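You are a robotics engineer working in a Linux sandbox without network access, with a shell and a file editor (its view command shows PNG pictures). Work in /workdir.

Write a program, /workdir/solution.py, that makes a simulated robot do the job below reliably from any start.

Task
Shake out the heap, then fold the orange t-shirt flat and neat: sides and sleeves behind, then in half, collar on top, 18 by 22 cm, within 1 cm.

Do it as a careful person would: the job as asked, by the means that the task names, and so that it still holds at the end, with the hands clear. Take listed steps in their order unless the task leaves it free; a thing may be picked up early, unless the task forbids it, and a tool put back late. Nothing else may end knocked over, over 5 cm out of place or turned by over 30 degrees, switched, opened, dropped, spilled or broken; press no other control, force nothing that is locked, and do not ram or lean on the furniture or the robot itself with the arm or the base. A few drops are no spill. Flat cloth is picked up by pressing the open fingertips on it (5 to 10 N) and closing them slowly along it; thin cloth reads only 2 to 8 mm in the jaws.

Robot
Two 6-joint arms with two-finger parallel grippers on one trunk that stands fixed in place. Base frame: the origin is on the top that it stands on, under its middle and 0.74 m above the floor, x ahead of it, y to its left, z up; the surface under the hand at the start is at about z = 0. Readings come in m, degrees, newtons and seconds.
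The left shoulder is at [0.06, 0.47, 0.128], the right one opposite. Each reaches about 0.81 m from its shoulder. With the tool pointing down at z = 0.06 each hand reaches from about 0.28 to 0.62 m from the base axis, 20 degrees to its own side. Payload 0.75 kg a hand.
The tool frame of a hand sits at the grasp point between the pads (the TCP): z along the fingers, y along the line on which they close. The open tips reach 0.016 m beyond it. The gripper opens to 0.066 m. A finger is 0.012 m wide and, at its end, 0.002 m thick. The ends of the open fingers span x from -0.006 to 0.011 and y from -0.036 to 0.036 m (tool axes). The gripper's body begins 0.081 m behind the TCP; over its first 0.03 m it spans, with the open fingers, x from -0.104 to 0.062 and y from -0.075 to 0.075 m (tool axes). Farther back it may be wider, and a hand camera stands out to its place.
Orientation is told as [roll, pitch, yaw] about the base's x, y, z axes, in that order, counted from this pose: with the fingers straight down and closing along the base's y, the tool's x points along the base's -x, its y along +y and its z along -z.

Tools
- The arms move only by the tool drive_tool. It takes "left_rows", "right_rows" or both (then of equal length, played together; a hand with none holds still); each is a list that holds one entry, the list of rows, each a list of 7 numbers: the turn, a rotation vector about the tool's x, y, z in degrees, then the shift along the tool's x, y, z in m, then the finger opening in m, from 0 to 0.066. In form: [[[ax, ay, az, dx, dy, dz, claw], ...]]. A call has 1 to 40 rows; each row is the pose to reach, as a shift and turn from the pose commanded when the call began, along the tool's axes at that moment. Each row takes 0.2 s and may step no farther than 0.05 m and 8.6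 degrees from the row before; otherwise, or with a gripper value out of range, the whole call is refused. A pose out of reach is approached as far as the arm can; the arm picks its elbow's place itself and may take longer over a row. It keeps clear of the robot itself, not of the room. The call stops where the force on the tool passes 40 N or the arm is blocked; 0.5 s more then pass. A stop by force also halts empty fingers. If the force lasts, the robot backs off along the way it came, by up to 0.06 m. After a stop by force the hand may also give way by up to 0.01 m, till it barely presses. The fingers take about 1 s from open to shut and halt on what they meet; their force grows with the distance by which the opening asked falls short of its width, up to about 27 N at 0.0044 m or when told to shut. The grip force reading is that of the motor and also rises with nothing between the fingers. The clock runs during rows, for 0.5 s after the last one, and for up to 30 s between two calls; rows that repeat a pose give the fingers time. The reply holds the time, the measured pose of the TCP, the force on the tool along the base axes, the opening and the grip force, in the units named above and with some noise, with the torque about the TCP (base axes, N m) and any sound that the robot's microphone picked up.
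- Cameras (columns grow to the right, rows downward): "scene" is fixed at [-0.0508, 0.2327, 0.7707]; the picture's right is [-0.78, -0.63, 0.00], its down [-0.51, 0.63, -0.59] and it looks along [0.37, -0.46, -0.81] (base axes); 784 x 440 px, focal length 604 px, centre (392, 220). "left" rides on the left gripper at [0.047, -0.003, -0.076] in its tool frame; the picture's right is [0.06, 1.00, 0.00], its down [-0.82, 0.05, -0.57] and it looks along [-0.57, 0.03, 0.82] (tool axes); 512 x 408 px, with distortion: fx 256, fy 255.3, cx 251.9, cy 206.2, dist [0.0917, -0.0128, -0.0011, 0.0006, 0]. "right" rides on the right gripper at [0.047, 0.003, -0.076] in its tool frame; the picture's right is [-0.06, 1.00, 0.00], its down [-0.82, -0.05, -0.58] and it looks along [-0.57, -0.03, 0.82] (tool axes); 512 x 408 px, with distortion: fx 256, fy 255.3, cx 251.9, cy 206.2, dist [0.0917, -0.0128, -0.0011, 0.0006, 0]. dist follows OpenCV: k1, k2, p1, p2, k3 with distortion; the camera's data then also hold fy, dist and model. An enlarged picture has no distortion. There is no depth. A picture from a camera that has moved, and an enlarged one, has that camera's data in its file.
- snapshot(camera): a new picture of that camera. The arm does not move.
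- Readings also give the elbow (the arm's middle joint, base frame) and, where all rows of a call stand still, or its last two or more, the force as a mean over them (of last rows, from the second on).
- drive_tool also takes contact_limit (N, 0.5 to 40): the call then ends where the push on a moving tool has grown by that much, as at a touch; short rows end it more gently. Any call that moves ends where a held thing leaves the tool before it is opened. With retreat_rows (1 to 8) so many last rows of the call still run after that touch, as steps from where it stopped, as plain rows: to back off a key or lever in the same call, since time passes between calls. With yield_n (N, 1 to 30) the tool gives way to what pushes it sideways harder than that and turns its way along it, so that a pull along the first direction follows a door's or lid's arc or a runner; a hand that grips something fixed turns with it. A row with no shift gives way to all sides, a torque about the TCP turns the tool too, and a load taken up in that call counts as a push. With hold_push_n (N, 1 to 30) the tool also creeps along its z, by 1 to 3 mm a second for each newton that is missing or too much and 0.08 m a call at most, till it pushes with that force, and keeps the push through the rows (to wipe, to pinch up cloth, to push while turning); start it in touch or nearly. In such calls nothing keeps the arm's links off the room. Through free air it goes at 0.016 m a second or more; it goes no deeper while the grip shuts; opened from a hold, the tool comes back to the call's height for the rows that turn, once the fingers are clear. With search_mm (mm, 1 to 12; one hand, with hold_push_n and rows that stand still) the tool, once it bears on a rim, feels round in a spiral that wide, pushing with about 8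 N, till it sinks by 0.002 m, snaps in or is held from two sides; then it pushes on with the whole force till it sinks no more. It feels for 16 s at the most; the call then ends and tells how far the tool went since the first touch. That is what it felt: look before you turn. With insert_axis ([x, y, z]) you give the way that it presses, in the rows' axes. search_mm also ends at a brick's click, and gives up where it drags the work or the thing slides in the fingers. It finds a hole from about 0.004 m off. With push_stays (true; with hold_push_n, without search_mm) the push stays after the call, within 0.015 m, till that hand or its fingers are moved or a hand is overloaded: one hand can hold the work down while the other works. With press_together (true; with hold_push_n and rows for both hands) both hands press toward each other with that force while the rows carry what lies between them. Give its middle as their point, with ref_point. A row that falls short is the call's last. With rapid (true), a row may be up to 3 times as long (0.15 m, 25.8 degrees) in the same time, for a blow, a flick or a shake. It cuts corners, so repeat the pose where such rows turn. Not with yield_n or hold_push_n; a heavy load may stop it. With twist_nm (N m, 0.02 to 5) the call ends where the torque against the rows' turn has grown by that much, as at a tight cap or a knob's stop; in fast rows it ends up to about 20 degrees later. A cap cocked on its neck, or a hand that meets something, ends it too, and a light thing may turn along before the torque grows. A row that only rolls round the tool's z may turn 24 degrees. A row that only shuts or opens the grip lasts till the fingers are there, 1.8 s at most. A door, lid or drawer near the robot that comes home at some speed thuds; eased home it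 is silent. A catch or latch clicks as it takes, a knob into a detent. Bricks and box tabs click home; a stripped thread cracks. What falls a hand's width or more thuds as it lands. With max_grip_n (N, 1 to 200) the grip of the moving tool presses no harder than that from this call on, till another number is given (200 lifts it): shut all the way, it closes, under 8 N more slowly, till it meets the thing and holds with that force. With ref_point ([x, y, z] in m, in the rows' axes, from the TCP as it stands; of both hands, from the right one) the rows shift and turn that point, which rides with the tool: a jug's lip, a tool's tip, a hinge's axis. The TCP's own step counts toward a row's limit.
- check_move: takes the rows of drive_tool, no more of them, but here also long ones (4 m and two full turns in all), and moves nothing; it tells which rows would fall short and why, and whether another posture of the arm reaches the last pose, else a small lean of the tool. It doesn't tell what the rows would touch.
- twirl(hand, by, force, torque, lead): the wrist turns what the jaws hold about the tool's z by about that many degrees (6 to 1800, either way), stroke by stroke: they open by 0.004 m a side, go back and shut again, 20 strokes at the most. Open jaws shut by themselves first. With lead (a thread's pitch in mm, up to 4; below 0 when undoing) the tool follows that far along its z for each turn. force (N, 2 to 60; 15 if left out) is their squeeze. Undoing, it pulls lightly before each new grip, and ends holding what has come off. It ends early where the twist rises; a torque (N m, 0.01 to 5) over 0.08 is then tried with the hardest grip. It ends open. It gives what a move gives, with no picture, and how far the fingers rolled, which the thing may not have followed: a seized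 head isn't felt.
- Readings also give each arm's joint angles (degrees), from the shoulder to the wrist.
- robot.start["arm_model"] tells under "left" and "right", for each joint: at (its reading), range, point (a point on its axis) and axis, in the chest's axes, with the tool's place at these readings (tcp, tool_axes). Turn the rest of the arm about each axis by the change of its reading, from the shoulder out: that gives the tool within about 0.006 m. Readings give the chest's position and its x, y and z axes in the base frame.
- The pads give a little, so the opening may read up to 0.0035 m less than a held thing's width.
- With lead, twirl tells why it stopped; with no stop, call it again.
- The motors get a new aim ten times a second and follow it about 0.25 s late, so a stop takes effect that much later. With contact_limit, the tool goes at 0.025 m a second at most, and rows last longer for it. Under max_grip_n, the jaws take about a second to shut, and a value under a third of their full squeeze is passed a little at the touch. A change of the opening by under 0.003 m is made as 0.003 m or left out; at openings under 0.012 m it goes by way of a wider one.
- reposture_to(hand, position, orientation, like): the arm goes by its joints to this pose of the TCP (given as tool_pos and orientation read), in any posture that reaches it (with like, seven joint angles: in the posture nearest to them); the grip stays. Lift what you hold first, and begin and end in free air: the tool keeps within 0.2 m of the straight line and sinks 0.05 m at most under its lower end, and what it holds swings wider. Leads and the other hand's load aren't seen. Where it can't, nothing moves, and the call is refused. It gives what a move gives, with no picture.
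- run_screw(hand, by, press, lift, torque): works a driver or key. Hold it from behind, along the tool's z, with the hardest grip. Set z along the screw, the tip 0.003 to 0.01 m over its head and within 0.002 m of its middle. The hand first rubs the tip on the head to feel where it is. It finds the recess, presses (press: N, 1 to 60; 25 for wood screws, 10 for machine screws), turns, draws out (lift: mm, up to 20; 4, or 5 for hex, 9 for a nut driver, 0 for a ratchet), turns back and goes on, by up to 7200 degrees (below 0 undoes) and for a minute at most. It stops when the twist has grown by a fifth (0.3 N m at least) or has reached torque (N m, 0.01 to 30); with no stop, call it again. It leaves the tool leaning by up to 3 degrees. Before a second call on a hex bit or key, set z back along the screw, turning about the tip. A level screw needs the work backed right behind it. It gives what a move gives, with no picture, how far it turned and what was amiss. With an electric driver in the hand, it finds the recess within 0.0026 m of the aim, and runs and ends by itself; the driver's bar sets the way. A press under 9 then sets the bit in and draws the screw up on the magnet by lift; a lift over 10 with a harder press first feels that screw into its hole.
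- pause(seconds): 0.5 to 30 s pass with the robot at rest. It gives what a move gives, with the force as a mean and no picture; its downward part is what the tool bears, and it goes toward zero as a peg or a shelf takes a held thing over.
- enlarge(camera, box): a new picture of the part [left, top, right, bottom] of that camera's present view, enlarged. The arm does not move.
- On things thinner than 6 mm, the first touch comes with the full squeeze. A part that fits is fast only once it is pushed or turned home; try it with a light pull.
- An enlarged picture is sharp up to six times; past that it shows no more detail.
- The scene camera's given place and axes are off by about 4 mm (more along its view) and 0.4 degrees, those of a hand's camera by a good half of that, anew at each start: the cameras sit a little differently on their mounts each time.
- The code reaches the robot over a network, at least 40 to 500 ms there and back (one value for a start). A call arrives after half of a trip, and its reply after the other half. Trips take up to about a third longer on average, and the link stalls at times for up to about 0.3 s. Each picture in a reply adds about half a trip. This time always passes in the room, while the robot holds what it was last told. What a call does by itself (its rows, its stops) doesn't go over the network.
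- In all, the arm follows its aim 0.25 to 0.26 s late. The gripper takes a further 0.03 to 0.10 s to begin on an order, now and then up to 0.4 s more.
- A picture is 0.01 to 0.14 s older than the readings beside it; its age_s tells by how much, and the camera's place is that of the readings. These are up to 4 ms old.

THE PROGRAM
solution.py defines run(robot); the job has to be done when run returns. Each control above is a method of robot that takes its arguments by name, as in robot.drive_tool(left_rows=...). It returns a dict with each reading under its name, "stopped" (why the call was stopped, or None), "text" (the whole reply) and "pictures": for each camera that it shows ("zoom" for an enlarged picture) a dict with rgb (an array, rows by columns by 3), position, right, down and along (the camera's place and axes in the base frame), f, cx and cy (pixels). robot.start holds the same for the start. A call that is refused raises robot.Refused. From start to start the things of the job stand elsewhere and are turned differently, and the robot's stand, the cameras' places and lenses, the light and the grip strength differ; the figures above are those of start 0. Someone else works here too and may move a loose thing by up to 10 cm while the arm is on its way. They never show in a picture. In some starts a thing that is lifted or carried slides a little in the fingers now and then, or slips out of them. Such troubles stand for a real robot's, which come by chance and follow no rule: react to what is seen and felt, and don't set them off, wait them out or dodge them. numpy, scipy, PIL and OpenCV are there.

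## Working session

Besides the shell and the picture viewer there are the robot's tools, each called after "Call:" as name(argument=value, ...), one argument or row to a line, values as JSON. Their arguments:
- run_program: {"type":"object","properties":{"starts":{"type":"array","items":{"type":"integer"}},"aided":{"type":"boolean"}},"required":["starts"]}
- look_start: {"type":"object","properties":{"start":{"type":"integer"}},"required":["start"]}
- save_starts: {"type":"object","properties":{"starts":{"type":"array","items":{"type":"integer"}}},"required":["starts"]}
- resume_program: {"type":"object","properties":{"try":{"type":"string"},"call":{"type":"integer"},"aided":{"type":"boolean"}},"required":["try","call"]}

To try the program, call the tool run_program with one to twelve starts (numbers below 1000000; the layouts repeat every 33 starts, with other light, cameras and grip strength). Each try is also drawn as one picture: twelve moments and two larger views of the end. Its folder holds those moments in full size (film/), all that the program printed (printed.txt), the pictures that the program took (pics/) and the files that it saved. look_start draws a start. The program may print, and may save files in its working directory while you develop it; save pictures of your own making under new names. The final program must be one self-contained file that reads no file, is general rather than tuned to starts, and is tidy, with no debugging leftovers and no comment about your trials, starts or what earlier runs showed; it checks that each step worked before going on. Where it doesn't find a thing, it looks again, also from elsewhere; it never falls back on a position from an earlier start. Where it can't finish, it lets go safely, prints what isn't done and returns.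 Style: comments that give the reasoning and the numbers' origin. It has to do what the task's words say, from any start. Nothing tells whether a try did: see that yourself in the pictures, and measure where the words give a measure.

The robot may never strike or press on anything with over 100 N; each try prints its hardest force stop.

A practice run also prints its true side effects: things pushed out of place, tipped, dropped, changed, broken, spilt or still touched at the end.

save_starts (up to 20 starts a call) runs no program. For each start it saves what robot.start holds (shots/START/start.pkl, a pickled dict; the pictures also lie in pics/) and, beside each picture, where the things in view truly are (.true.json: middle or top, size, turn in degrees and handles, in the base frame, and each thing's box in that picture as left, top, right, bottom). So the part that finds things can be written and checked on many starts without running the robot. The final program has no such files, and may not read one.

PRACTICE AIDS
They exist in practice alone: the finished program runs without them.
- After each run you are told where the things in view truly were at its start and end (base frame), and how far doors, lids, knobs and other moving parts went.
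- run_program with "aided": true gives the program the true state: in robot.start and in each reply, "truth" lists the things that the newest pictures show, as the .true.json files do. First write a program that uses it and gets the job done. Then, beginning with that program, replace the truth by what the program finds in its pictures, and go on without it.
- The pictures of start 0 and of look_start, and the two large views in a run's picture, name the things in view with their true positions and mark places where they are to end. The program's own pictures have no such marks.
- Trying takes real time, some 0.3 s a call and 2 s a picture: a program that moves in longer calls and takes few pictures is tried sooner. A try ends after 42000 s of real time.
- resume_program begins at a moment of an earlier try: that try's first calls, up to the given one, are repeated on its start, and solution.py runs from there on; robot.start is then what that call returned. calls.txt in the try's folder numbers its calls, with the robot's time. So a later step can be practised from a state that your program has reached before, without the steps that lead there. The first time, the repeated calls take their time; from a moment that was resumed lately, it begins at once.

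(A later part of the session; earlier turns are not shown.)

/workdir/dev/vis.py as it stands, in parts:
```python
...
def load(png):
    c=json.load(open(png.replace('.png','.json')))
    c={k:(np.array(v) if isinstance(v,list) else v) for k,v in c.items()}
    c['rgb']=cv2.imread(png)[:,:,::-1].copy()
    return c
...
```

```bash
cd /workdir && cat src/f_shape.py src/g_work.py
```

```text
# ---------------------------------------------------------------- the shirt's shape

def outline(mask):
    rim = max(cv2.findContours(mask.astype(np.uint8), cv2.RETR_EXTERNAL, cv2.CHAIN_APPROX_NONE)[0], key=len)
    return MAP.place(rim[:, 0, ::-1])


def far_ends(sight):
    """For each hand a spot just inside one of the outline's two farthest ends, and the way outward."""
    rim, cells = outline(sight.mask), MAP.xy[sight.mask]
    apart = np.linalg.norm(rim[:, None] - rim[None], axis=2)
    ends = sorted(rim[list(np.unravel_index(apart.argmax(), apart.shape))], key=lambda end: -end[1])
    found = {}
    for side, end in zip(SIDES, ends):
        outward = SIGN[side] * unit(ends[0] - ends[1])
        found[side] = cells[((end - cells) @ outward < 0.03) & (np.linalg.norm(cells - end, axis=1) < 0.05)].mean(0), outward
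    return found


def line_fit(t, values):
    """Slope and intercept of a line through most of the points."""
    weight = np.ones(len(t))
    for _ in range(5):
        line = np.polyfit(t, values, 1, w=weight)
        weight = 1 / np.hypot(1, (values - np.polyval(line, t)) / 0.003)
    return line


class Layout:
    """Coordinates on a shirt whose hem lies away from the robot (far 1) or toward it (far -1).

    u runs from the hem toward the collar, v from the middle line to the robot's left. The sides'
    edges over the first `plain` metres give the direction.
    """

    def __init__(self, sight, plain=0.17, far=1):
        self.sight, self.far, self.points = sight, far, MAP.xy[sight.mask]
        rim = outline(sight.mask)
        left, right = (rim[np.argmax(rim @ [far, 0.5 * SIGN[side]])] for side in SIDES)
        self.set_axes((left + right) / 2, far * across(unit(left - right)))
        us = np.arange(0.04, plain, 0.004)
        for _ in range(3):
            lines = np.array([line_fit(us, SIGN[side] * self.edge(side, us)) for side in SIDES])
            self.half = np.polyval(lines[0] - lines[1], us.mean()) / 2
            slope, middle = lines.mean(0)
            hem = np.median(self.hem(middle + np.linspace(-0.8, 0.8, 15) * self.half))
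            self.set_axes(self.xy(hem, middle), unit(self.u + slope * self.v))
        self.length = self.cells[:, 0].max()

    def set_axes(self, origin, u):
        self.origin, self.u, self.v = origin, u, -self.far * across(u)
        self.cells = self.uv(self.points)

    def uv(self, xy):
        return (xy - self.origin) @ np.array([self.u, self.v]).T

    def xy(self, u, v):
        return self.origin + np.multiply.outer(u, self.u) + np.multiply.outer(v, self.v)

    def extent(self, axis, sign, places):
        """How far the cloth goes along one axis, at these places on the other; 0 where there is none."""
        found = [sign * self.cells[np.abs(self.cells[:, 1 - axis] - place) < 0.002, axis] for place in np.ravel(places)]
        return np.reshape([f.max() + MAP.cell / 4 if len(f) else 0.0 for f in found], np.shape(places))

    def edge(self, side, u):
        return self.extent(1, SIGN[side], u)

    def top(self, v):
        return self.extent(0, 1, v)

    def hem(self, v):
        return -self.extent(0, -1, v)

    def cuff(self, side):
        """The outer corner of a sleeve, as u and distance from the middle."""
        cells = self.cells[self.cells[:, 0] > 0.18] * [1.0, SIGN[side]]
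        reach = cells @ [0.25, 1.0]
        return cells[reach > reach.max() - 0.004].mean(0)

    def height(self, u, v):
        return MAP.at(self.sight.height, self.xy(*np.broadcast_arrays(u, v)))

    def renewed(self, sight, side, edge, length):
        """The same coordinates in a later sight, by the hem and by one side, which lay at that v."""
        new = copy.copy(self)
        new.sight, new.points = sight, MAP.xy[sight.mask]
        new.set_axes(self.origin, self.u)
        us = np.arange(0.04, length, 0.004)
        for _ in range(3):
            slope, start = line_fit(us, SIGN[side] * new.edge(side, us))
            hem = np.median(new.hem(start - SIGN[side] * np.linspace(0.02, 0.15, 14)))
            new.set_axes(new.xy(hem, start - SIGN[side] * edge), unit(new.u + slope * new.v))
        new.length = new.cells[:, 0].max()
        return new

    def seam(self, side, v):
        """The u at which a turned-down shoulder begins at that distance from the middle, or None.

        Its seam stands as a roll 0.03 m wide and 0.01 m above the body, and slopes by about 0.55.
        """
        us, vs = np.arange(0.06, self.length - 0.03, 0.002), v + np.linspace(-0.012, 0.024, 10)
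        heights = self.height(us[None], SIGN[side] * vs[:, None])
        raised = np.clip(heights - np.median(heights[:, :25]), 0, 0.01)
        # The first step up on the way from the hem counts, so raised cloth already passed is a penalty.
        steps = ndimage.correlate1d(raised, np.repeat([-0.1, 0.1], 10), axis=1, mode="nearest")
        steps -= np.cumsum(raised, 1) / 50
        if np.median(steps.max(1)) < 0.003:
            return None
        return np.median(us[steps.argmax(1)] - 0.55 * (vs - v))


# ---------------------------------------------------------------- the work

V = {}


class Folder:
    """The steps of the job. Each returns whether the hands did their part; a look then tells the result."""

    def __init__(self, hands, eyes):
        self.hands, self.eyes = hands, eyes

    def pinch(self, goals, opening, slide=None, above=0.08, stand=0):
        """Presses the open fingertips on the cloth and shuts them. Lets go again unless all hold."""
        hands = self.hands
        goals = {side: hands.nearest(side, T) for side, T in goals.items()}
        # A leaning finger touches with its corner, 0.008 m from its middle.
        goals = {side: shifted(T, 0.008 * abs(T[2, 0]) * UP) for side, T in goals.items()}
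        self.eyes.go(stand)
        down = (hands.travel({side: shifted(T, above * UP) for side, T in goals.items()}, opening)
                and hands.follow({side: [(shifted(T, 0.02 * UP), opening), (T, opening)] for side, T in goals.items()}, 0.025))
        if down and self.eyes.moved() < 0.03 and hands.shut(goals, opening, slide or dict.fromkeys(goals, (0.0, 0.0))):
            return True
        hands.let_go(list(goals), opening)
        return False

    def carry(self, paths):
        """Takes the pinched cloth along these poses and lets go. If a hand loses it, all go back."""
        hands, count = self.hands, len(next(iter(paths.values())))
        starts = {side: shifted(hands.aimed(side), 0.015 * UP) for side in paths}
        for first, last in ((0, 2), (2, 5), (5, count)):
            arrived = hands.follow({side: [(T, 0.0) for T in path[first:last]] for side, path in paths.items()}, 0.028)
            if last < count and not (arrived and all(hands.holds(side) for side in paths)):
                hands.follow({side: [(T, 0.0) for T in path[:last - 1][::-1] + [starts[side]]] for side, path in paths.items()}, 0.028)
                hands.let_go(list(paths))
                return False
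        hands.let_go(list(paths))
        return True

    def shake_out(self, sight):
        """Lifts the shirt by the two ends that stick out, its sleeves, shakes it and lays it down."""
        hands = self.hands

        def held(x, half, z, inward, forward=0.0):
            return {side: (grip((x, SIGN[side] * half), z, (0, -SIGN[side]), (forward, -SIGN[side] * inward)), 0.0) for side in SIDES}

        def along(stops, *pace, **options):
            arrived = hands.follow({side: [stop[side] for stop in stops] for side in SIDES}, *pace, **options)
            return arrived and all(hands.holds(side) for side in SIDES)

        if not self.pinch({side: grip(xy, -0.001, -out, -15 * out) for side, (xy, out) in far_ends(sight).items()}, 0.045, above=0.13):
            return False
        raised = {side: (shifted(hands.aimed(side), 0.10 * UP), 0.0) for side in SIDES}
        done = (along([raised, held(0.30, 0.17, 0.30, 30), held(0.32, 0.23, 0.45, 50)], 0.045)
                and along([held(x, 0.23, z, 50) for x, z in [(0.38, 0.41), (0.28, 0.46)] * 2 + [(0.34, 0.44)]], 0.125, 25, rapid=True)
                and along([held(0.55, 0.235, 0.36, 35, 20), held(0.54, 0.235, 0.29, 30, 10), held(0.46, 0.235, 0.19, 20),
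                           held(0.28, 0.235, 0.025, 15)], 0.035))
        if not done:
            along([held(0.30, 0.235, 0.03, 15)], 0.035)
        hands.let_go(SIDES, 0.045)
        return done

    def open_collar(self, shirt, deeper):
        v, goals, paths = V["v"], {}, {}
        for side in SIDES:
            k, inward = SIGN[side], -SIGN[side] * shirt.v
            if v < 0.15:
                a = shirt.xy(shirt.seam(side, 0.105) + 0.55 * (v - 0.105) + 0.022, k * v)
                goals[side] = grip(a, 0.0075 - deeper, inward, 20 * inward - 5 * shirt.u)
            else:
                a = shirt.xy(float(shirt.hem(k * v)) + 0.008, k * v)
                goals[side] = grip(a, 0.0 - deeper, inward, 20 * inward)
            u = 0.435 - 0.47 * v
            paths[side] = swing(a, shirt.xy(u, k * (v + 0.005)), V["arc"], 0.035, inward, [20 * inward] * 2)
            paths[side].append(grip(shirt.xy(u + 0.012, k * (v + 0.005)), 0.015, inward, 20 * inward))
        return self.pinch(goals, 0.046 if v < 0.15 else 0.036) and self.carry(paths)

    def stretch(self, shirt, kind, deeper):
        goals, paths, slides = {}, {}, {}
        draw = np.clip(shirt.xy(0.44, 0.0)[0] - 0.085, 0.005, 0.025)
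        for side in SIDES:
            k, inward = SIGN[side], -SIGN[side] * shirt.v
            if kind == "C":
                u, v = shirt.cuff(side)
                a, facing, lean, slides[side] = shirt.xy(u - 0.012, k * (v - 0.012)), -shirt.u, 0 * inward, 0.01 * inward
                b = shirt.xy(0.325 + draw, k * 0.228)
            else:
                v = 0.15
                u = float(shirt.top(k * v)) - 0.008
                a, facing, lean, slides[side] = shirt.xy(u, k * v), turned(inward, -k * 25), 15 * inward, -0.008 * shirt.u
                facing = unit(inward + 0.47 * shirt.u)
                lean = 15 * facing
                b = shirt.xy(0.378 + draw, k * (v + 0.004))
            goals[side] = grip(a, -0.001 - deeper, facing, lean)
            paths[side] = [grip(a + t * (b - a), z, facing, lean) for t, z in ((0, 0.02), (0, 0.04), (0, 0.06), (0.2, 0.06), (0.45, 0.05), (0.75, 0.035), (1, 0.015))]
        return self.pinch(goals, 0.036, slides) and self.carry(paths)

    def wipe(self, shirt):
        hands, routes = self.hands, {}
        for side in SIDES:
            k, inward = SIGN[side], -SIGN[side] * shirt.v
            routes[side] = [(grip(shirt.xy(u, k * v), z, inward, 28 * inward), 0.04)
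                            for u, v, z in ((0.31, 0.075, 0.08), (0.31, 0.075, 0.02), (0.31, 0.08, 0.007), (0.30, 0.25, 0.007), (0.30, 0.26, 0.08))]
        self.eyes.go(0)
        return hands.travel({side: route[0][0] for side, route in routes.items()}, 0.04) and hands.follow(routes, 0.02)

    def fold_side(self, shirt, side, line, deeper):
        other, k, inward = SIDES[side == "left"], SIGN[side], -SIGN[side] * shirt.v
        edge = float(shirt.edge(side, 0.025))
        u = float(shirt.hem(k * (edge - 0.015))) + 0.016
        a, b = shirt.xy(u, k * (edge - 0.005)), shirt.xy(u, k * (2 * line - edge + 0.022))
        forward = -15 * shirt.u
        goals, slides = {side: grip(a, -0.001 - deeper, -shirt.u, forward)}, {side: 0.012 * inward}
        paths = {side: swing(a + slides[side], b, 0.055, 0.02, -shirt.u, [forward, forward - V["hemlean"] * inward])}

        angle = np.radians(V["alpha"])
        out, into = np.array([-np.cos(angle), np.sin(angle)]), np.array([-np.sin(angle), -np.cos(angle)])
        spot = shirt.cuff(side) - V["inboard"] * out + 0.006 * into
        held = spot + 0.012 * into
        a, b = shirt.xy(*spot * [1, k]), shirt.xy(held[0], k * (2 * (line - 0.003) - held[1] + 0.012))
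        facing, slides[other] = shirt.xy(*out * [1, k]) - shirt.origin, 0.008 * (shirt.xy(*into * [1, k]) - shirt.origin)
        for lean in (25, 30, 35, 40, 45, 50):
            goals[other] = grip(a, -0.001 - deeper, facing, lean * facing)
            q = self.hands.arms[other].reach(goals[other])
            if q is not None and gap(self.hands.arms[other].true_pose(q), goals[other])[1] < 1:
                break
        paths[other] = swing(a + slides[other], b, 0.7 * (held[1] - line), 0.024, facing, [lean * facing, -15 * inward], -k * V["yaw"])
        return self.pinch(goals, 0.036, slides, stand=1) and self.carry(paths)

    def fold_half(self, strip, deeper):
        goals, paths = {}, {}
        for side in SIDES:
            k, inward = SIGN[side], -SIGN[side] * strip.v
            v = np.clip(float(strip.edge(side, 0.37)) - 0.016, 0.06, 0.08)
            u = float(strip.top(k * v)) - 0.01
            a, b = strip.xy(u, k * v), strip.xy(0.456 - u, k * v)
            goals[side] = grip(a, -0.001 - deeper, inward, 28 * inward)
            paths[side] = swing(a, b, V["H"], 0.04, inward, [28 * inward] * 2)
        return self.pinch(goals, 0.04, dict.fromkeys(SIDES, -0.008 * strip.u)) and self.carry(paths)
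```

```bash
cd /workdir && cat dev/harness.py dev/x8.py dev/brief.sh dev/steps.py dev/dry.py dev/lib.py
```

```text
# development only: logging proxy, state for resuming, pictures
import os, re, time, pickle, warnings, traceback
warnings.simplefilter('ignore')
np.set_printoptions(precision=3,suppress=True,linewidth=220)
START=int(re.search(r'start(\d+)',os.getcwd()).group(1)) if re.search(r'start(\d+)',os.getcwd()) else -1
def log(*a):
    with open('log.txt','a') as f: print(*a,file=f)
class Proxy:
    def __init__(s,robot):
        s._r=robot; s.start=robot.start; s.Refused=robot.Refused; s.n=0; s.hands=None; s.eyes=None; s.truth=robot.start.get('truth'); s.T0=time.time(); s.arm_start=robot.start
    def __getattr__(s,name):
        f=getattr(s._r,name)
        def call(**kw):
            t0=time.time(); r=f(**kw); s.n+=1
            if r.get('truth'): s.truth=r['truth']
            if 'left_tool_pos' in r:
                h=s.hands; opts={k:v for k,v in kw.items() if not k.endswith('_rows')}
                n=max([len(v[0]) for k,v in kw.items() if k.endswith('_rows')]+[0])
                log(f"#{s.n} {name} rows={n} {opts if name=='drive_tool' else ''} t={r['time']} real={time.time()-t0:.0f}/{time.time()-s.T0:.0f} stopped={r['stopped']}", *[l[:150] for l in r['text'].split('\n') if 'reach' in l or 'sound' in l][:2])
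                if h is not None:
                    old=h.state; h.state=r
                    for side in SIDES:
                        if name!='drive_tool' or side+'_rows' in kw:
                            log(f"    {side[0]} tips {tips(h.where(side))*1000} off {((tips(h.where(side))-tips(h.aimed(side)))*1000).round(1)} F {r[side+'_force']} w {r[side+'_width']} {r[side+'_finger_force']} lag {np.degrees(h.aim[side]-h.joints(side)).round(1)}")
                    h.state=old
                    with open('moves.pkl','ab') as g: pickle.dump((s.n,kw,{k:v for k,v in r.items() if k!='pictures'},dict(h.aim)),g)
                    if s.eyes is not None:
                        os.makedirs('state',exist_ok=True); c=s.eyes.calibration
                        pickle.dump(dict(start={k:v for k,v in s.arm_start.items() if k!='pictures'},state={k:v for k,v in r.items() if k!='pictures'},aim=h.aim,opening=h.opening,mean=c.mean,information=c.information,calibrated=s.eyes.calibrated),open(f'state/{s.n}.pkl','wb'))
            return r
        return call
def setup(robot,resume=None):
    P=Proxy(robot)
    if 'arm_model' not in robot.start:
        st=pickle.load(open(f'/workdir/runs/{resume[0]}/state/{resume[1]}.pkl','rb')); P.start=P.arm_start=st['start']; P.n=resume[1]
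    hands=Hands(P); eyes=Eyes(hands); P.hands=hands; P.eyes=eyes
    if 'arm_model' not in robot.start:
        hands.state,hands.aim,hands.opening=st['state'],st['aim'],st['opening']
        c=eyes.calibration; c.mean,c.information,eyes.calibrated=st['mean'],st['information'],st['calibrated']
        for side,arm in hands.arms.items(): arm.offset=c.mean[c.FIRST[side]:c.FIRST[side]+6].copy()
    return P,hands,eyes
def fused(views,grid=None,height=None):
    grid=grid or MAP
    st=np.array([np.where(u[...,None],r*(150/np.median(v.rgb[::4,::4,1])),np.nan) for v in views for r,u in [v.on_table(grid,CLOTH if height is None else height)]])
    st[np.broadcast_to((redness(st)<0.12)[...,None]&(st[...,1:2]<150),st.shape)]=np.nan
    return np.clip(np.nan_to_num(np.nanmedian(st,0))*0.9,0,255).astype(np.uint8)
def keep(P,eyes,sight,tag,marks=()):
    name=f'look{P.n:03d}_{tag}'
    pickle.dump(dict(views=[dict(v.__dict__,rgb=cv2.imencode('.png',v.rgb)[1],clear=cv2.imencode('.png',v.clear)[1]) for v in eyes.views],truth=P.truth),open(name+'.pkl','wb'))
    im=fused(eyes.views).copy()
    c,_=cv2.findContours(sight.mask.astype(np.uint8),cv2.RETR_EXTERNAL,cv2.CHAIN_APPROX_NONE)
    for k in c: im[k[::3,0,1],k[::3,0,0]]=(0,0,255)
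    for x in (0.1,0.2,0.3,0.4,0.5):
        for y in (-0.3,-0.2,-0.1,0,0.1,0.2,0.3):
            r,cc=MAP.index((x,y)).round().astype(int); im[r,cc-1:cc+2]=im[r-1:r+2,cc]=(0,90,0)
    for m in marks: cv2.circle(im,tuple(MAP.index(m[:2]).round().astype(int)[::-1].tolist()),3,(0,255,0),1)
    if P.truth:
        t=P.truth[0]
        for m in list(t['own_corners'])+[t['neck']]: cv2.circle(im,tuple(MAP.index(m[:2]).round().astype(int)[::-1].tolist()),2,(255,0,255),-1)
        log('   truth',{k:t[k] for k in t if k not in('name','box')})
    cv2.putText(im,f"{START} {name} {'open' if P.truth and P.truth[0].get('lies_open') else ''}",(3,12),0,0.45,(0,0,0))
    cv2.imwrite(name+'.png',im[:,:,::-1]); log(f'   {name} area {sight.area:.4f} matches {eyes.matches} offsets',*[np.degrees(a.offset).round(1) for a in eyes.hands.arms.values()])
def load_look(path):
    d=pickle.load(open(path,'rb')); vs=[]
    for e in d['views']:
        v=View.__new__(View); v.__dict__=dict(e,rgb=cv2.imdecode(e['rgb'],-1),clear=cv2.imdecode(e['clear'],-1)); vs.append(v)
    return vs,d['truth']

def edges(F): 
    us=np.arange(0.02,0.40,0.04); log('EDGES',*[(F.edge(s,us)*1000).round().astype(int) for s in SIDES],F.origin,F.u)
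def spy(obj,name,tag):
    f=getattr(obj,name)
    def g(*a,**k):
        r=f(*a,**k); log(tag,r,[obj.state[s+'_width'] for s in SIDES] if hasattr(obj,'state') else ''); return r
    setattr(obj,name,g)
def run(robot):
    P,hands,eyes=setup(robot); n=START%12; W=Folder(hands,eyes); spy(hands,'shut','PINCH'); spy(eyes,'moved','MOVED'); spy(W,'carry','CARRY')
    V.update(v=(0.105,0.125,0.105,0.125,0.105,0.178)[n%6],arc=(0.075,0.09)[n//6],tidy=('SC','CS','WS','SW')[(n+n//4)%4],
             hemlean=(0,15)[n%2],inboard=(0.016,0.024)[n//6],H=(0.06,0.09,0.13)[n%3])
    V.update(zip(('alpha','yaw'),((65,105),(50,90),(65,60))[n//2%3]))
    log(V)
    for s in SIDES: hands.place(s,*eyes.stand(0,s))
    def look(tag):
        sight=eyes.look(); keep(P,eyes,sight,tag); return sight
    def flat(tag):
        sight=look(tag); F=Layout(sight); log('flat half',round(F.half,3),'length',round(F.length,3),F.origin,F.u,round(sight.area,4),[F.cuff(s) for s in SIDES]); return F
    for k in range(3):
        if W.shake_out(look('heap')): break
    for k in range(3):
        F=flat('flop' if k==0 else 'again')
        if F.length>0.39 or W.open_collar(F,0.0015*k): break
    F=flat('flat')
    if F.length<0.36 or F.half<0.145 or F.sight.area<0.11: return
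    for step in V['tidy']:
        W.wipe(F) if step=='W' else W.stretch(F,step,0.0)
        F=flat('flat_'+step)
    edges(F)
    for s in SIDES:
        other=SIDES[s=='left']; ref=(other,F.half,0.2) if s=='left' else (other,0.087,0.36)
        for k in range(3):
            ok=W.fold_side(F,s,0.087,0.002*k)
            sight=look('side_'+s); F=F.renewed(sight,*ref); edges(F)
            if ok: break
        if s=='left': F=F.renewed(sight,s,0.087,0.36); edges(F)
    for k in range(3):
        F=Layout(sight,0.35); log('strip half',F.half,'length',F.length)
        ok=W.fold_half(F,0.002*k); sight=look('end')
        if ok: break
    log('rect',np.array(cv2.minAreaRect(MAP.xy[sight.mask].astype(np.float32))[1]))
#!/bin/bash
r=$1; shift; for s in "$@"; do echo -n "== $s "; grep -E "^(PINCH|MOVED|CARRY|flat|strip|rect|\{|SAY)" runs/${r}_start$s/log.txt | sed -e 's/np.float64//g; s/array//g' -e "s/'//g" | awk '/^MOVED/{if($2>0.012)printf "M%.3f ",$2; next} /^PINCH/{printf "P%s%s%s ",substr($2,1,1),$3,$4; next} /^CARRY/{printf "C%s| ",substr($2,1,1); next} /^flat/{printf "F(%s %s) ",$3,$5; next} {print}' | sed -e 's/0\.06[56][0-9]*/-/g; s/0\.00//g'; echo; done
import sys; sys.path.insert(0,'/workdir/dev')
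from lib import *
# steps.py run starts tags : one row a start, the saved look pictures cropped
ims=[]; tags=sys.argv[3].split(','); n=0
for s in sys.argv[2].split(','):
    fs=[f for f in sorted(glob.glob(f'runs/{sys.argv[1]}_start{s}/look*.png')) if any(t in f.split('/')[-1] for t in tags)]
    ims.append([cv2.imread(f)[:,66:336,::-1].copy() for f in fs])
    for im,f in zip(ims[-1],fs): cv2.putText(im,s+' '+f.split('look')[-1][:-4],(3,280),0,0.45,(0,0,0))
n=max(map(len,ims)); blank=np.zeros((285,270,3),np.uint8)
if len(sys.argv)>4: n=int(sys.argv[4]); tile([i for r in ims for i in r],n)
else: tile([i for r in ims for i in r+[blank]*(n-len(r))],n)
# dry run of an experiment: a fake robot that checks row limits; looks come from saved files
import sys,os; sys.path.insert(0,'/workdir/dev')
from lib import *
os.chdir('/workdir'); exec(open(sys.argv[1]).read()); files=[os.path.abspath(f) for f in sys.argv[2:]]; os.chdir('/tmp')
st=pickle.load(open('/workdir/runs/012_start5/state/33.pkl','rb'))
class Fake:
    start=st['start']; Refused=RuntimeError; rows=0
    def reply(s):
        r=dict(st['state'],stopped=None,text='')
        for side in SIDES:
            q=s.hands.aim[side]; r[side+'_joint angles']=np.insert(np.degrees(q),2,0); r[side+"_width"]=max(s.hands.opening[side],0.004); r[side+"_finger_force"]=20
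        return r
    def reposture_to(s,**k): return s.reply()
    def drive_tool(s,**k):
        lim=3 if k.get('rapid') else 1
        for n,v in k.items():
            if n.endswith('_rows'):
                Ts=[np.eye(4)]+[pose(r[3:6],rotation(np.radians(r[:3]))) for r in v[0]]; g=np.array([gap(a,b) for a,b in zip(Ts,Ts[1:])]).max(0)
                assert g[0]<0.05*lim and g[1]<8.6*lim and len(v[0])<=40,(g,len(v[0]))
        s.rows+=len(v[0]) if n.endswith('_rows') else 0
        return s.reply()
def get(f):
    if f.endswith(".sight"): s=Sight.__new__(Sight); s.__dict__=pickle.load(open(f,"rb")); return s
    return Sight(load_look(f)[0])
sights={f:get(f) for f in set(files)}
for START in range(12):
    fk=Fake(); it=iter(files)
    def setup(robot,resume=None):
        hands=Hands(fk); fk.hands=hands; eyes=Eyes(hands)
        def look():
            for k in range(4): eyes.go(k)
            return sights[next(it)]
        eyes.look=look; eyes.moved=lambda:0.0; return fk,hands,eyes
    keep=lambda *a:None; log=lambda *a:None
    t0=time.time()
    try: run(fk); print(START,'ok',fk.rows,round(time.time()-t0,1))
    except Exception: print(START,traceback.format_exc()[-700:])
import glob, sys, pickle, time
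sys.path.insert(0,'/workdir/dev')
for _f in sorted(glob.glob('/workdir/src/*.py')): exec(compile(open(_f).read(),_f,'exec'))
from vis import grid as tile
np.set_printoptions(precision=3,suppress=True,linewidth=190)
def mkview(d):
    h=d['cam']
    if h=='scene': return View(h,d['pic'])
    v=View(h,d['pic'],np.radians(d['read'][h+'_joint angles'])[JOINTS]); v.mask_fingers(pose(d['read'][h+'_tool_pos'],attitude(*d['read'][h+'_orientation']))); return v
def u8(a): return np.clip(a,0,255).astype(np.uint8)
def cm(v,lo,hi): return cv2.applyColorMap(u8((np.nan_to_num(v,nan=lo)-lo)/(hi-lo)*255),cv2.COLORMAP_TURBO)[:,:,::-1].copy()
exec(open('/workdir/dev/harness.py').read())
```

```bash
cd /workdir && bash dev/brief.sh 018 0 1 2 3 4 5 6 7 8 9 10 11; rm -f /tmp/m.png; python3 dev/steps.py 018 0,1,3,4 heap,flop,flat,side,end; ls /tmp/m.png; cat dev/vis.py; cat dev/offs.py
```

```text
== 0 {v: 0.105, arc: 0.075, tidy: SC, hemlean: 0, inboard: 0.016, H: 0.06, alpha: 65, yaw: 105}
PT[33,41] F(0.158 0.304) PT[26,26] CT| F(0.159 0.421) PT[41,44] CT| F(0.158 0.424) PT[33,33] CT| F(0.159 0.395) PT[41,67] CT| PT[44,33] CT| strip half 0.08372872111593384 length 0.3975364771177976
PT[37,81] CT| rect [0.181 0.215]

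== 1 {v: 0.125, arc: 0.075, tidy: CS, hemlean: 15, inboard: 0.016, H: 0.09, alpha: 65, yaw: 105}
PT[31,46] F(0.158 0.3) PT[29,28] CT| F(0.159 0.434) PT[4,22] CT| F(0.16 0.398) PT[24,23] CT| F(0.159 0.429) PT[22,28] CT| PT[29,23] CT| strip half 0.07476478106599964 length 0.43157737208637476
PT[36,36] CT| rect [0.158 0.204]

== 2 {v: 0.105, arc: 0.075, tidy: WS, hemlean: 0, inboard: 0.016, H: 0.13, alpha: 50, yaw: 90}
PT[3,43] F(0.156 0.298) PT[3,27] CT| F(0.167 0.347) 
== 3 {v: 0.125, arc: 0.075, tidy: SW, hemlean: 15, inboard: 0.016, H: 0.06, alpha: 50, yaw: 90}
PT[31,36] F(0.157 0.315) M0.019 PT[2,28] CT| F(0.158 0.428) M0.027 PT[22,22] CT| F(0.157 0.433) F(0.157 0.42) PT[25,22] CT| PT[36,22] CT| strip half 0.07902856430976564 length 0.4225461368051159
PT[31,28] CT| rect [0.184 0.227]

== 4 {v: 0.105, arc: 0.075, tidy: CS, hemlean: 0, inboard: 0.016, H: 0.09, alpha: 65, yaw: 60}
PT[27,46] F(0.158 0.3) PT[3,24] CT| F(0.158 0.427) PT[24,27] CT| F(0.159 0.397) PT[3,22] CT| F(0.158 0.433) PT[3,3] CT| PT[24,24] CT| strip half 0.08067551396074252 length 0.43667819550926135
PT[27,19] CT| rect [0.179 0.21 ]

== 5 {v: 0.178, arc: 0.075, tidy: WS, hemlean: 15, inboard: 0.016, H: 0.13, alpha: 65, yaw: 60}
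PT[3,45] F(0.159 0.295) PT[27,24] CT| F(0.16 0.353) 
== 6 {v: 0.105, arc: 0.09, tidy: SW, hemlean: 0, inboard: 0.024, H: 0.06, alpha: 65, yaw: 105}
PT[34,46] F(0.159 0.301) PT[23,27] CT| F(0.159 0.43) PT[46,53] CT| F(0.159 0.433) F(0.16 0.417) 
== 7 {v: 0.125, arc: 0.09, tidy: SC, hemlean: 15, inboard: 0.024, H: 0.09, alpha: 65, yaw: 105}
PT[29,46] F(0.157 0.303) PF[14,21] F(0.157 0.301) PT[19,21] CT| F(0.156 0.424) PT[19,22] CT| F(0.156 0.425) PT[46,21] CT| F(0.158 0.388) PT[32,19] 
== 8 {v: 0.105, arc: 0.09, tidy: WS, hemlean: 0, inboard: 0.024, H: 0.13, alpha: 50, yaw: 90}
PT[42,48] F(0.157 0.299) PT[34,32] CT| F(0.158 0.427) F(0.161 0.372) PT[29,32] CT| F(0.16 0.4) 
== 9 {v: 0.125, arc: 0.09, tidy: SW, hemlean: 15, inboard: 0.024, H: 0.06, alpha: 50, yaw: 90}
PT[31,45] F(0.159 0.305) PT[2,42] CT| F(0.166 0.314) 
== 10 {v: 0.105, arc: 0.09, tidy: SC, hemlean: 0, inboard: 0.024, H: 0.09, alpha: 65, yaw: 60}
PT[27,42] F(0.158 0.299) PT[29,25] CT| F(0.158 0.432) PT[19,23] CT| F(0.161 0.418) PT[44,34] CT| F(0.16 0.393) PT[23,71] CT| PT[29,27] CT| strip half 0.08242758636179537 length 0.3760309803007212
strip half 0.08349998552316709 length 0.382619664200468
strip half 0.08318280675163527 length 0.38310553133784303
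rect [0.391 0.196]

== 11 {v: 0.178, arc: 0.09, tidy: CS, hemlean: 15, inboard: 0.024, H: 0.13, alpha: 65, yaw: 60}
PT[2,36] F(0.158 0.315) PT[41,26] CT| F(0.154 0.343) 
/tmp/m.png
import numpy as np, cv2, json, pickle
def load(png):
    c=json.load(open(png.replace('.png','.json')))
    c={k:(np.array(v) if isinstance(v,list) else v) for k,v in c.items()}
    c['rgb']=cv2.imread(png)[:,:,::-1].copy()
    return c
def project(c,P):
    d=np.asarray(P,float)-c['position']
    z=d@c['along']; zz=np.where(z>1e-3,z,np.nan)
    x=d@c['right']/zz; y=d@c['down']/zz
    if c.get('dist') is not None:
        k1,k2,p1,p2,k3=c['dist']; r2=x*x+y*y; r2=np.where(r2<2.5,r2,np.nan); g=1+r2*(k1+r2*(k2+r2*k3))
        x,y=x*g+2*p1*x*y+p2*(r2+2*x*x), y*g+p1*(r2+2*y*y)+2*p2*x*y
    return np.stack([c['cx']+c['f']*x, c['cy']+c.get('fy',c['f'])*y],-1)
def top(c,x0=-0.2,x1=0.7,y0=-0.65,y1=0.65,res=0.002,z=0.,grid=True):
    xs=np.arange(x1,x0,-res); ys=np.arange(y1,y0,-res)
    X,Y=np.meshgrid(xs,ys,indexing='ij')
    uv=np.nan_to_num(project(c,np.stack([X,Y,np.full_like(X,z)],-1)),nan=-100).astype(np.float32)
    im=cv2.remap(c['rgb'],uv[...,0]-0.5,uv[...,1]-0.5,cv2.INTER_LINEAR)
    if grid:
        for x in np.arange(np.ceil(x0*10)/10,x1,0.1):
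            r=int(round((x1-x)/res)); im[r:r+1,::4]=(0,255,255); cv2.putText(im,f'{x:.1f}',(0,r),0,0.35,(0,255,255))
        for y in np.arange(np.ceil(y0*10)/10,y1,0.1):
            r=int(round((y1-y)/res)); im[::4,r:r+1]=(0,255,255); cv2.putText(im,f'{y:.1f}',(r,10),0,0.35,(0,255,255))
    return im
def grid(ims,cols,out='/tmp/m.png'):
    h=max(i.shape[0] for i in ims); w=max(i.shape[1] for i in ims)
    rows=(len(ims)+cols-1)//cols
    m=np.zeros((rows*h,cols*w,3),np.uint8)
    for k,i in enumerate(ims):
        if i.ndim==2: i=np.dstack([i]*3)
        m[k//cols*h:k//cols*h+i.shape[0],k%cols*w:k%cols*w+i.shape[1]]=i
    cv2.imwrite(out,m[:,:,::-1])
import sys,re
for r in sys.argv[1:]:
    out=[]; cur=None
    for l in open(f'runs/{r}/log.txt'):
        m=re.match(r'#(\d+) (\w+) rows=(\d+) (.*?) t=',l)
        if m: out.append(f"| {m[1]}{'G' if 'grip' in m[4] else 'R' if 'rapid' in m[4] else 'P' if m[2]!='drive_tool' else ''}{'' if 'stopped=None' in l else '!'}")
        m=re.search(r'tips \[(.*?)\] off \[(.*?)\]',l)
        if m: out.append(str(round(float(m[2].split()[2]))))
    print(r,' '.join(out)[:900])
```

View /tmp/m.png

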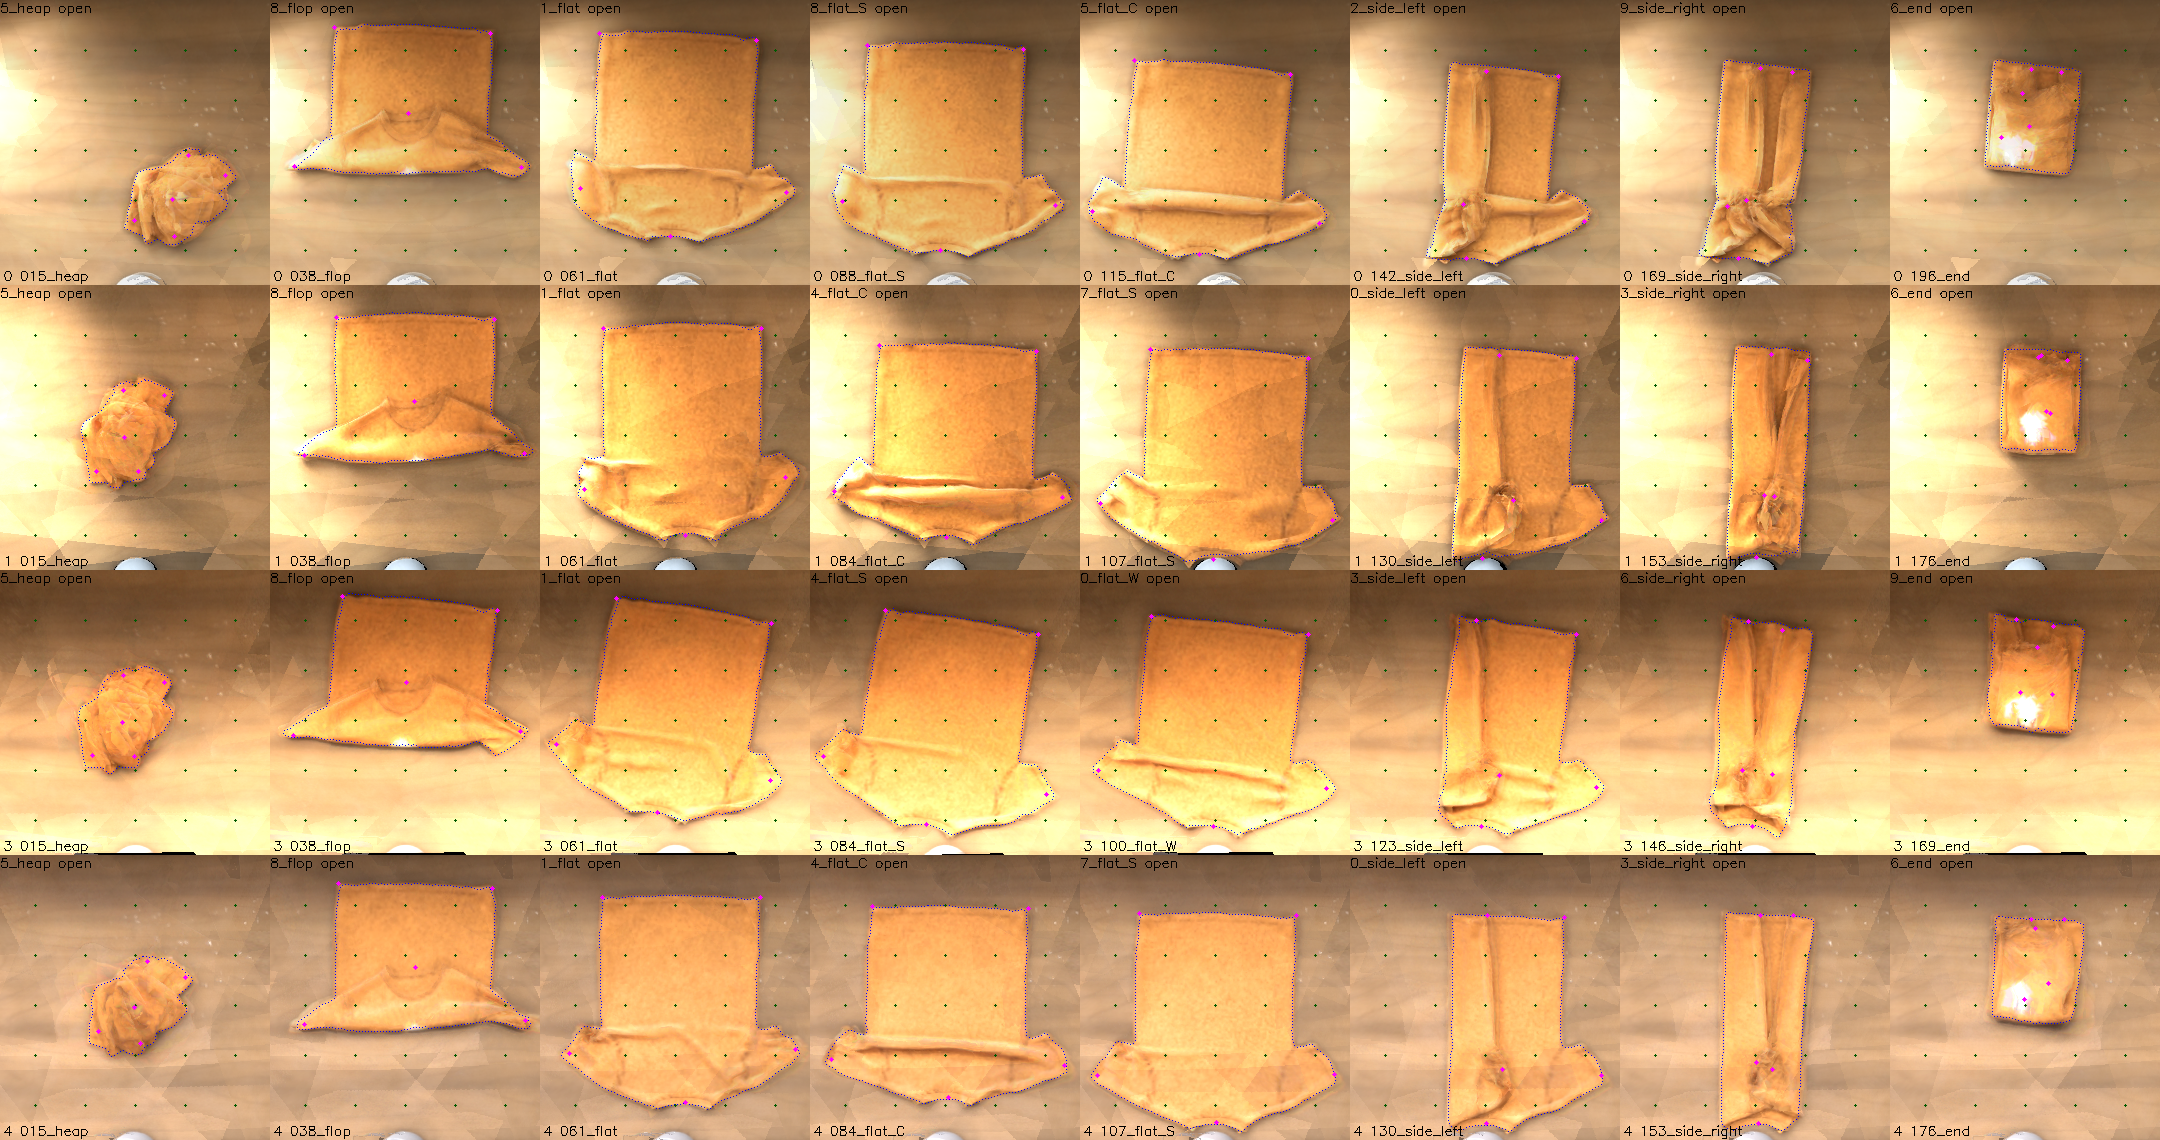

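```bash
cd /workdir && grep -h -A2 "max_grip" runs/018_start{0,1,3,4}/log.txt | grep -v '^--' | sed -e 's/lag.*//; s/real=[^ ]* //; s/drive_tool rows=7 {.max_grip_n.: 25}//' | cut -c1-150 | head -90
```

```text
#20  t=27.1 stopped=None
    l tips [146.558   0.008   2.933] off [-7.5 -3.9  1.9] F [-2.8, -1.5, 13.7] w 0.0033 27.3 
    r tips [ 256.825 -179.292    2.224] off [ 1.  -1.2  1.2] F [-1.3, -0.9, 8.7] w 0.0041 26.6 
#43  t=67.6 stopped=None
    l tips [336.735 102.687   6.52 ] off [ 0.   2.6 -3.7] F [0.8, -0.3, 5.1] w 0.0026 12.6 
    r tips [ 349.67  -114.643    6.928] off [-3.4 -3.2 -3.3] F [0.5, 0.4, 2.8] w 0.0026 12.4 
#66  t=98.0 stopped=None
    l tips [176.123 161.829   3.988] off [-1.3 -4.7  2.9] F [-2.6, 0.3, 11.4] w 0.0041 4.6 
    r tips [ 158.904 -128.867    4.401] off [-0.4  4.1  3.3] F [-2.0, -2.0, 12.1] w 0.0044 3.0 
#93  t=132.2 stopped=None
    l tips [221.342 200.464   2.227] off [ 0.2 -0.8  3.2] F [-3.1, 6.1, 15.7] w 0.0033 4.3 
    r tips [ 198.622 -215.55     1.621] off [ 0.6 -3.5  2.6] F [-1.5, -7.2, 14.8] w 0.0037 4.5 
#120  t=168.6 stopped=None
    l tips [462.353 143.987   3.461] off [0.2 1.9 2.4] F [-7.4, 7.6, 10.6] w 0.0041 2.2 
    r tips [180.155 235.683   9.625] off [-7.2  5.1  5.5] F [0.1, 13.0, 7.6] w 0.0067 5.4 
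#147  t=207.8 stopped=None
    l tips [ 176.815 -187.41     6.288] off [ 2.8 -2.1  3.9] F [0.3, -7.0, 8.0] w 0.0044 7.0 
    r tips [ 432.446 -132.008    3.569] off [-0.3 -2.6  2.5] F [-6.3, -7.2, 10.4] w 0.0033 4.7 
#174  t=244.2 stopped=None
    l tips [103.357  84.007   7.143] off [ 0.  -3.3  4.4] F [-1.8, 3.2, 10.1] w 0.007 2.7 
    r tips [103.69  -55.172   7.694] off [-1.6  2.2  4.9] F [-1.1, -0.6, 9.9] w 0.0081 3.2 
#20  t=35.5 stopped=None
    l tips [219.791  74.04    3.352] off [-0.9 -0.9  2.3] F [-2.0, 3.3, 8.8] w 0.0031 31.2 
    r tips [385.125 -51.054   2.703] off [-0.3 -0.1  1.6] F [-2.6, -2.4, 10.4] w 0.0046 32.8 
#43  t=84.6 stopped=None
    l tips [317.245 108.023   7.946] off [-2.5 -0.6 -2.3] F [-0.3, -0.7, 3.5] w 0.0029 32.8 
    r tips [ 341.125 -142.375    7.86 ] off [-2.1 -0.7 -2.4] F [0.4, 1.1, 3.4] w 0.0028 32.6 
#66  t=122.6 stopped=None
    l tips [195.713 171.187   2.192] off [2.4 0.5 3.2] F [-0.1, 2.5, 14.0] w 0.004 33.2 
    r tips [ 237.654 -222.707    2.523] off [0.9 1.2 3.5] F [-2.0, -3.8, 11.7] w 0.0022 28.7 
#89  t=160.0 stopped=None
    l tips [148.084 139.661   4.61 ] off [-1.5 -2.6  3.5] F [-0.5, 0.0, 11.9] w 0.0024 33.1 
    r tips [ 141.162 -154.361    4.731] off [-0.3  3.4  3.7] F [0.1, 0.4, 11.4] w 0.0023 27.5 
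#112  t=199.3 stopped=None
    l tips [457.002 115.662   4.416] off [0.7 1.9 3.3] F [-7.6, 8.0, 10.4] w 0.0022 32.6 
    r tips [174.839 215.838   7.308] off [1.5 2.5 4.3] F [-1.5, -11.9, 7.2] w 0.0028 33.0 
#135  t=241.4 stopped=None
    l tips [ 143.443 -222.851    6.985] off [ 0.7 -2.6  4. ] F [0.2, -10.1, 10.3] w 0.0029 32.9 
    r tips [ 445.116 -163.36     4.506] off [ 0.4 -1.7  3.4] F [-3.5, -5.2, 11.8] w 0.0023 32.8 
#158  t=282.2 stopped=None
    l tips [66.461 38.752  7.728] off [-1.  -3.6  5. ] F [-0.3, 1.0, 11.7] w 0.0036 33.3 
    r tips [ 83.363 -74.742   7.195] off [-0.1  4.3  4.4] F [0.4, 1.2, 9.0] w 0.0036 32.9 
#20  t=33.5 stopped=None
    l tips [218.557  83.116   1.786] off [-2.7 -1.1  0.7] F [-1.7, 1.9, 7.8] w 0.0031 29.3 
    r tips [379.274 -43.896   3.401] off [-2.2  0.7  2.3] F [-8.5, -7.2, 8.0] w 0.0036 28.9 
#43  t=79.7 stopped=None
    l tips [336.804 127.362   6.576] off [-1.9  0.2 -3.7] F [-0.9, 0.8, 2.8] w 0.002 29.2 
    r tips [ 332.468 -126.465    7.176] off [-2.1 -1.1 -3.1] F [-0.4, 0.2, 2.5] w 0.0028 28.8 
#66  t=116.3 stopped=None
    l tips [188.05  182.743   3.539] off [-1.5 -2.1  2.5] F [-2.0, 2.4, 11.8] w 0.0022 29.3 
    r tips [ 130.499 -105.345    4.285] off [-0.6  4.1  3.2] F [-0.6, 0.6, 8.3] w 0.0022 29.1 
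#105  t=180.4 stopped=None
    l tips [495.682 114.123   3.552] off [-0.8 -0.4  2.5] F [-4.8, 4.9, 10.1] w 0.0025 29.1 
    r tips [200.837 224.663   8.575] off [1.1 3.1 3.9] F [0.5, 14.4, 8.0] w 0.0022 28.6 
#128  t=220.3 stopped=None
    l tips [ 163.221 -215.281    7.439] off [ 1.  -3.   3.8] F [1.1, -15.1, 8.0] w 0.0036 29.3 
    r tips [ 458.75  -165.463    3.926] off [-0.1 -2.   2.9] F [-6.4, -6.0, 12.3] w 0.0022 29.4 
#151  t=257.3 stopped=None
    l tips [126.088  74.002   5.733] off [ 0.6 -1.3  3. ] F [-0.1, 5.0, 9.1] w 0.0031 28.9 
    r tips [ 84.684 -46.901   6.639] off [-0.6  2.3  3.9] F [0.3, -3.9, 11.8] w 0.0028 29.2 
#20  t=38.0 stopped=None
    l tips [237.801  80.258   0.795] off [ 3.2  4.9 -0.3] F [1.0, 4.8, 4.6] w 0.0027 32.4 
    r tips [358.203 -91.52    0.605] off [ 0.6 -1.2 -0.5] F [-0.3, -0.2, 6.9] w 0.0046 33.1 
#43  t=90.0 stopped=None
    l tips [328.612  91.429   6.605] off [-2.3 -0.1 -3.6] F [0.4, -0.8, 3.7] w 0.003 32.9 
    r tips [ 351.642 -120.737    5.694] off [-2.1 -1.1 -4.5] F [0.8, 1.6, 4.5] w 0.0024 32.8 
#66  t=132.8 stopped=None
    l tips [213.069 206.887   0.374] off [2.1 3.  1.4] F [-2.5, 6.9, 13.1] w 0.0024 32.9 
    r tips [ 216.822 -227.038    0.536] off [ 0.9 -2.5  1.5] F [-1.8, -6.8, 12.7] w 0.0027 30.5 
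#89  t=173.1 stopped=None
    l tips [160.251 155.119   2.73 ] off [-1.2 -1.5  1.7] F [-2.8, 3.1, 10.8] w 0.003 24.6 
    r tips [ 142.222 -140.492    2.823] off [-1.3  2.4  1.8] F [-1.0, 1.6, 9.4] w 0.0022 30.5 
#112  t=216.0 stopped=None
    l tips [468.282 138.027   3.5  ] off [1.8 2.5 2.4] F [-5.9, 6.4, 10.8] w 0.003 30.1 
    r tips [164.111 228.49    4.957] off [1.2 2.9 1.4] F [0.9, 12.0, 7.7] w 0.003 33.2 
#135  t=261.0 stopped=None
    l tips [ 156.266 -214.041    4.643] off [ 2.1 -1.7  1.6] F [-0.4, 2.5, 7.4] w 0.0024 33.4 
    r tips [ 460.114 -139.843    3.751] off [ 1.5 -2.1  2.7] F [-4.7, -5.7, 10.4] w 0.0024 32.5 
#158  t=308.2 stopped=None
    l tips [69.414 54.098  4.266] off [-0.1 -0.6  1.5] F [-0.4, -1.5, 6.0] w 0.0027 32.8 
    r tips [ 78.343 -68.004   6.481] off [-1.1  3.1  3.7] F [-1.3, -3.3, 10.7] w 0.0019 33.0 
```

```bash
cd /workdir && grep -h "stopped=" runs/01[78]_start*/log.txt | grep -v "stopped=None$" | sed -e 's/^#[0-9]* //; s/t=[0-9.]* real=[^ ]* //' | cut -c1-220 | sort | uniq -c | sort -rn | head -20; tail -5 runs/018_start{6,7,8}/printed.txt | cut -c1-200; python3 - <<'E'
import pickle
for r in ('018_start7','018_start10'):
    f=open(f'/workdir/runs/{r}/moves.pkl','rb')
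    while True:
        try: n,kw,st,aim=pickle.load(f)
        except EOFError: break
        if 'as far as' in st['text'] : print(r,n,[l for l in st['text'].split('\n') if 'as far as' in l][0][:600], st['left_tool_pos'],st['right_tool_pos'])
E
```

```text
      1 drive_tool rows=7 {'max_grip_n': 25} stopped=stopped in row 4 (right hand): the held thing left the tool; the commanded pose is now the measured one
      1 drive_tool rows=7 {'max_grip_n': 25} stopped=stopped in row 3 (right hand): the held thing left the tool; the commanded pose is now the measured one
      1 drive_tool rows=7 {'max_grip_n': 25} stopped=stopped in row 3 (left hand): the held thing left the tool; the commanded pose is now the measured one
      1 drive_tool rows=7 {'max_grip_n': 25} stopped=stopped in row 1 (right hand): the held thing left the tool; the commanded pose is now the measured one
      1 drive_tool rows=4 {} stopped=None left hand out of reach, approached as far as the arm can: row 2 (row 2: the arm would meet the robot's body; short by 0.004 m and 0.0 degrees)
      1 drive_tool rows=3 {} stopped=None right hand out of reach, approached as far as the arm can: row 2 (row 2: the arm would meet the other arm; short by 0.023 m and 3.0 degrees)
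      1 drive_tool rows=3 {} stopped=None right hand out of reach, approached as far as the arm can: row 1 (row 1: the arm would meet the other arm; short by 0.023 m and 0.0 degrees)
      1 drive_tool rows=12 {} stopped=None left hand out of reach, approached as far as the arm can: row 9 (row 9: the arm would meet the other arm; short by 0.025 m and 3.0 degrees)
      1 drive_tool rows=12 {} stopped=None left hand out of reach, approached as far as the arm can: row 8 (row 8: the arm would meet the other arm; short by 0.017 m and 2.0 degrees)
      1 drive_tool rows=12 {} stopped=None left hand out of reach, approached as far as the arm can: row 8 (row 8: the arm would meet the other arm; short by 0.003 m and 0.0 degrees)
      1 drive_tool rows=12 {} stopped=None left hand out of reach, approached as far as the arm can: row 6 (row 6: the arm would meet the other arm; short by 0.015 m and 2.0 degrees)
      1 drive_tool rows=11 {} stopped=None left hand out of reach, approached as far as the arm can: row 10 (row 10: the arm would meet the robot's body; short by 0.01 m and 1.0 degrees)
      1 drive_tool rows=11 {} stopped=None left hand out of reach, approached as far as the arm can: row 10 (row 10: the arm would meet the robot's body; short by 0.004 m and 0.0 degrees)
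018_start7 130 left hand out of reach, approached as far as the arm can: row 8 (row 8: the arm would meet the other arm; short by 0.003 m and 0.0 degrees) [0.4222, 0.0989, 0.1894] [0.2654, 0.1385, 0.186]
018_start7 132 right hand out of reach, approached as far as the arm can: row 1 (row 1: the arm would meet the other arm; short by 0.023 m and 0.0 degrees) [0.4207, 0.1008, 0.2141] [0.2662, 0.1392, 0.1933]
018_start7 147 left hand out of reach, approached as far as the arm can: row 8 (row 8: the arm would meet the other arm; short by 0.017 m and 2.0 degrees) [0.417, 0.097, 0.1933] [0.2678, 0.1398, 0.1834]
018_start7 149 right hand out of reach, approached as far as the arm can: row 2 (row 2: the arm would meet the other arm; short by 0.023 m and 3.0 degrees) [0.4188, 0.0969, 0.249] [0.2698, 0.1409, 0.2204]
018_start7 164 left hand out of reach, approached as far as the arm can: row 9 (row 9: the arm would meet the other arm; short by 0.025 m and 3.0 degrees) [0.4312, 0.0999, 0.1787] [0.2568, 0.1726, 0.1515]
018_start10 132 left hand out of reach, approached as far as the arm can: row 6 (row 6: the arm would meet the other arm; short by 0.015 m and 2.0 degrees) [0.2213, -0.0569, 0.2443] [0.3294, -0.0839, 0.2238]
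018_start10 173 left hand out of reach, approached as far as the arm can: row 2 (row 2: the arm would meet the robot's body; short by 0.004 m and 0.0 degrees) [0.0576, 0.0405, 0.0653] [0.0595, -0.0845, 0.0604]
018_start10 190 left hand out of reach, approached as far as the arm can: row 10 (row 10: the arm would meet the robot's body; short by 0.004 m and 0.0 degrees) [0.0493, 0.0477, 0.0972] [0.0471, -0.0869, 0.095]
018_start10 207 left hand out of reach, approached as far as the arm can: row 10 (row 10: the arm would meet the robot's body; short by 0.01 m and 1.0 degrees) [0.0559, 0.0445, 0.0981] [0.0439, -0.0849, 0.0947]tail: option used in invalid context -- 5
```

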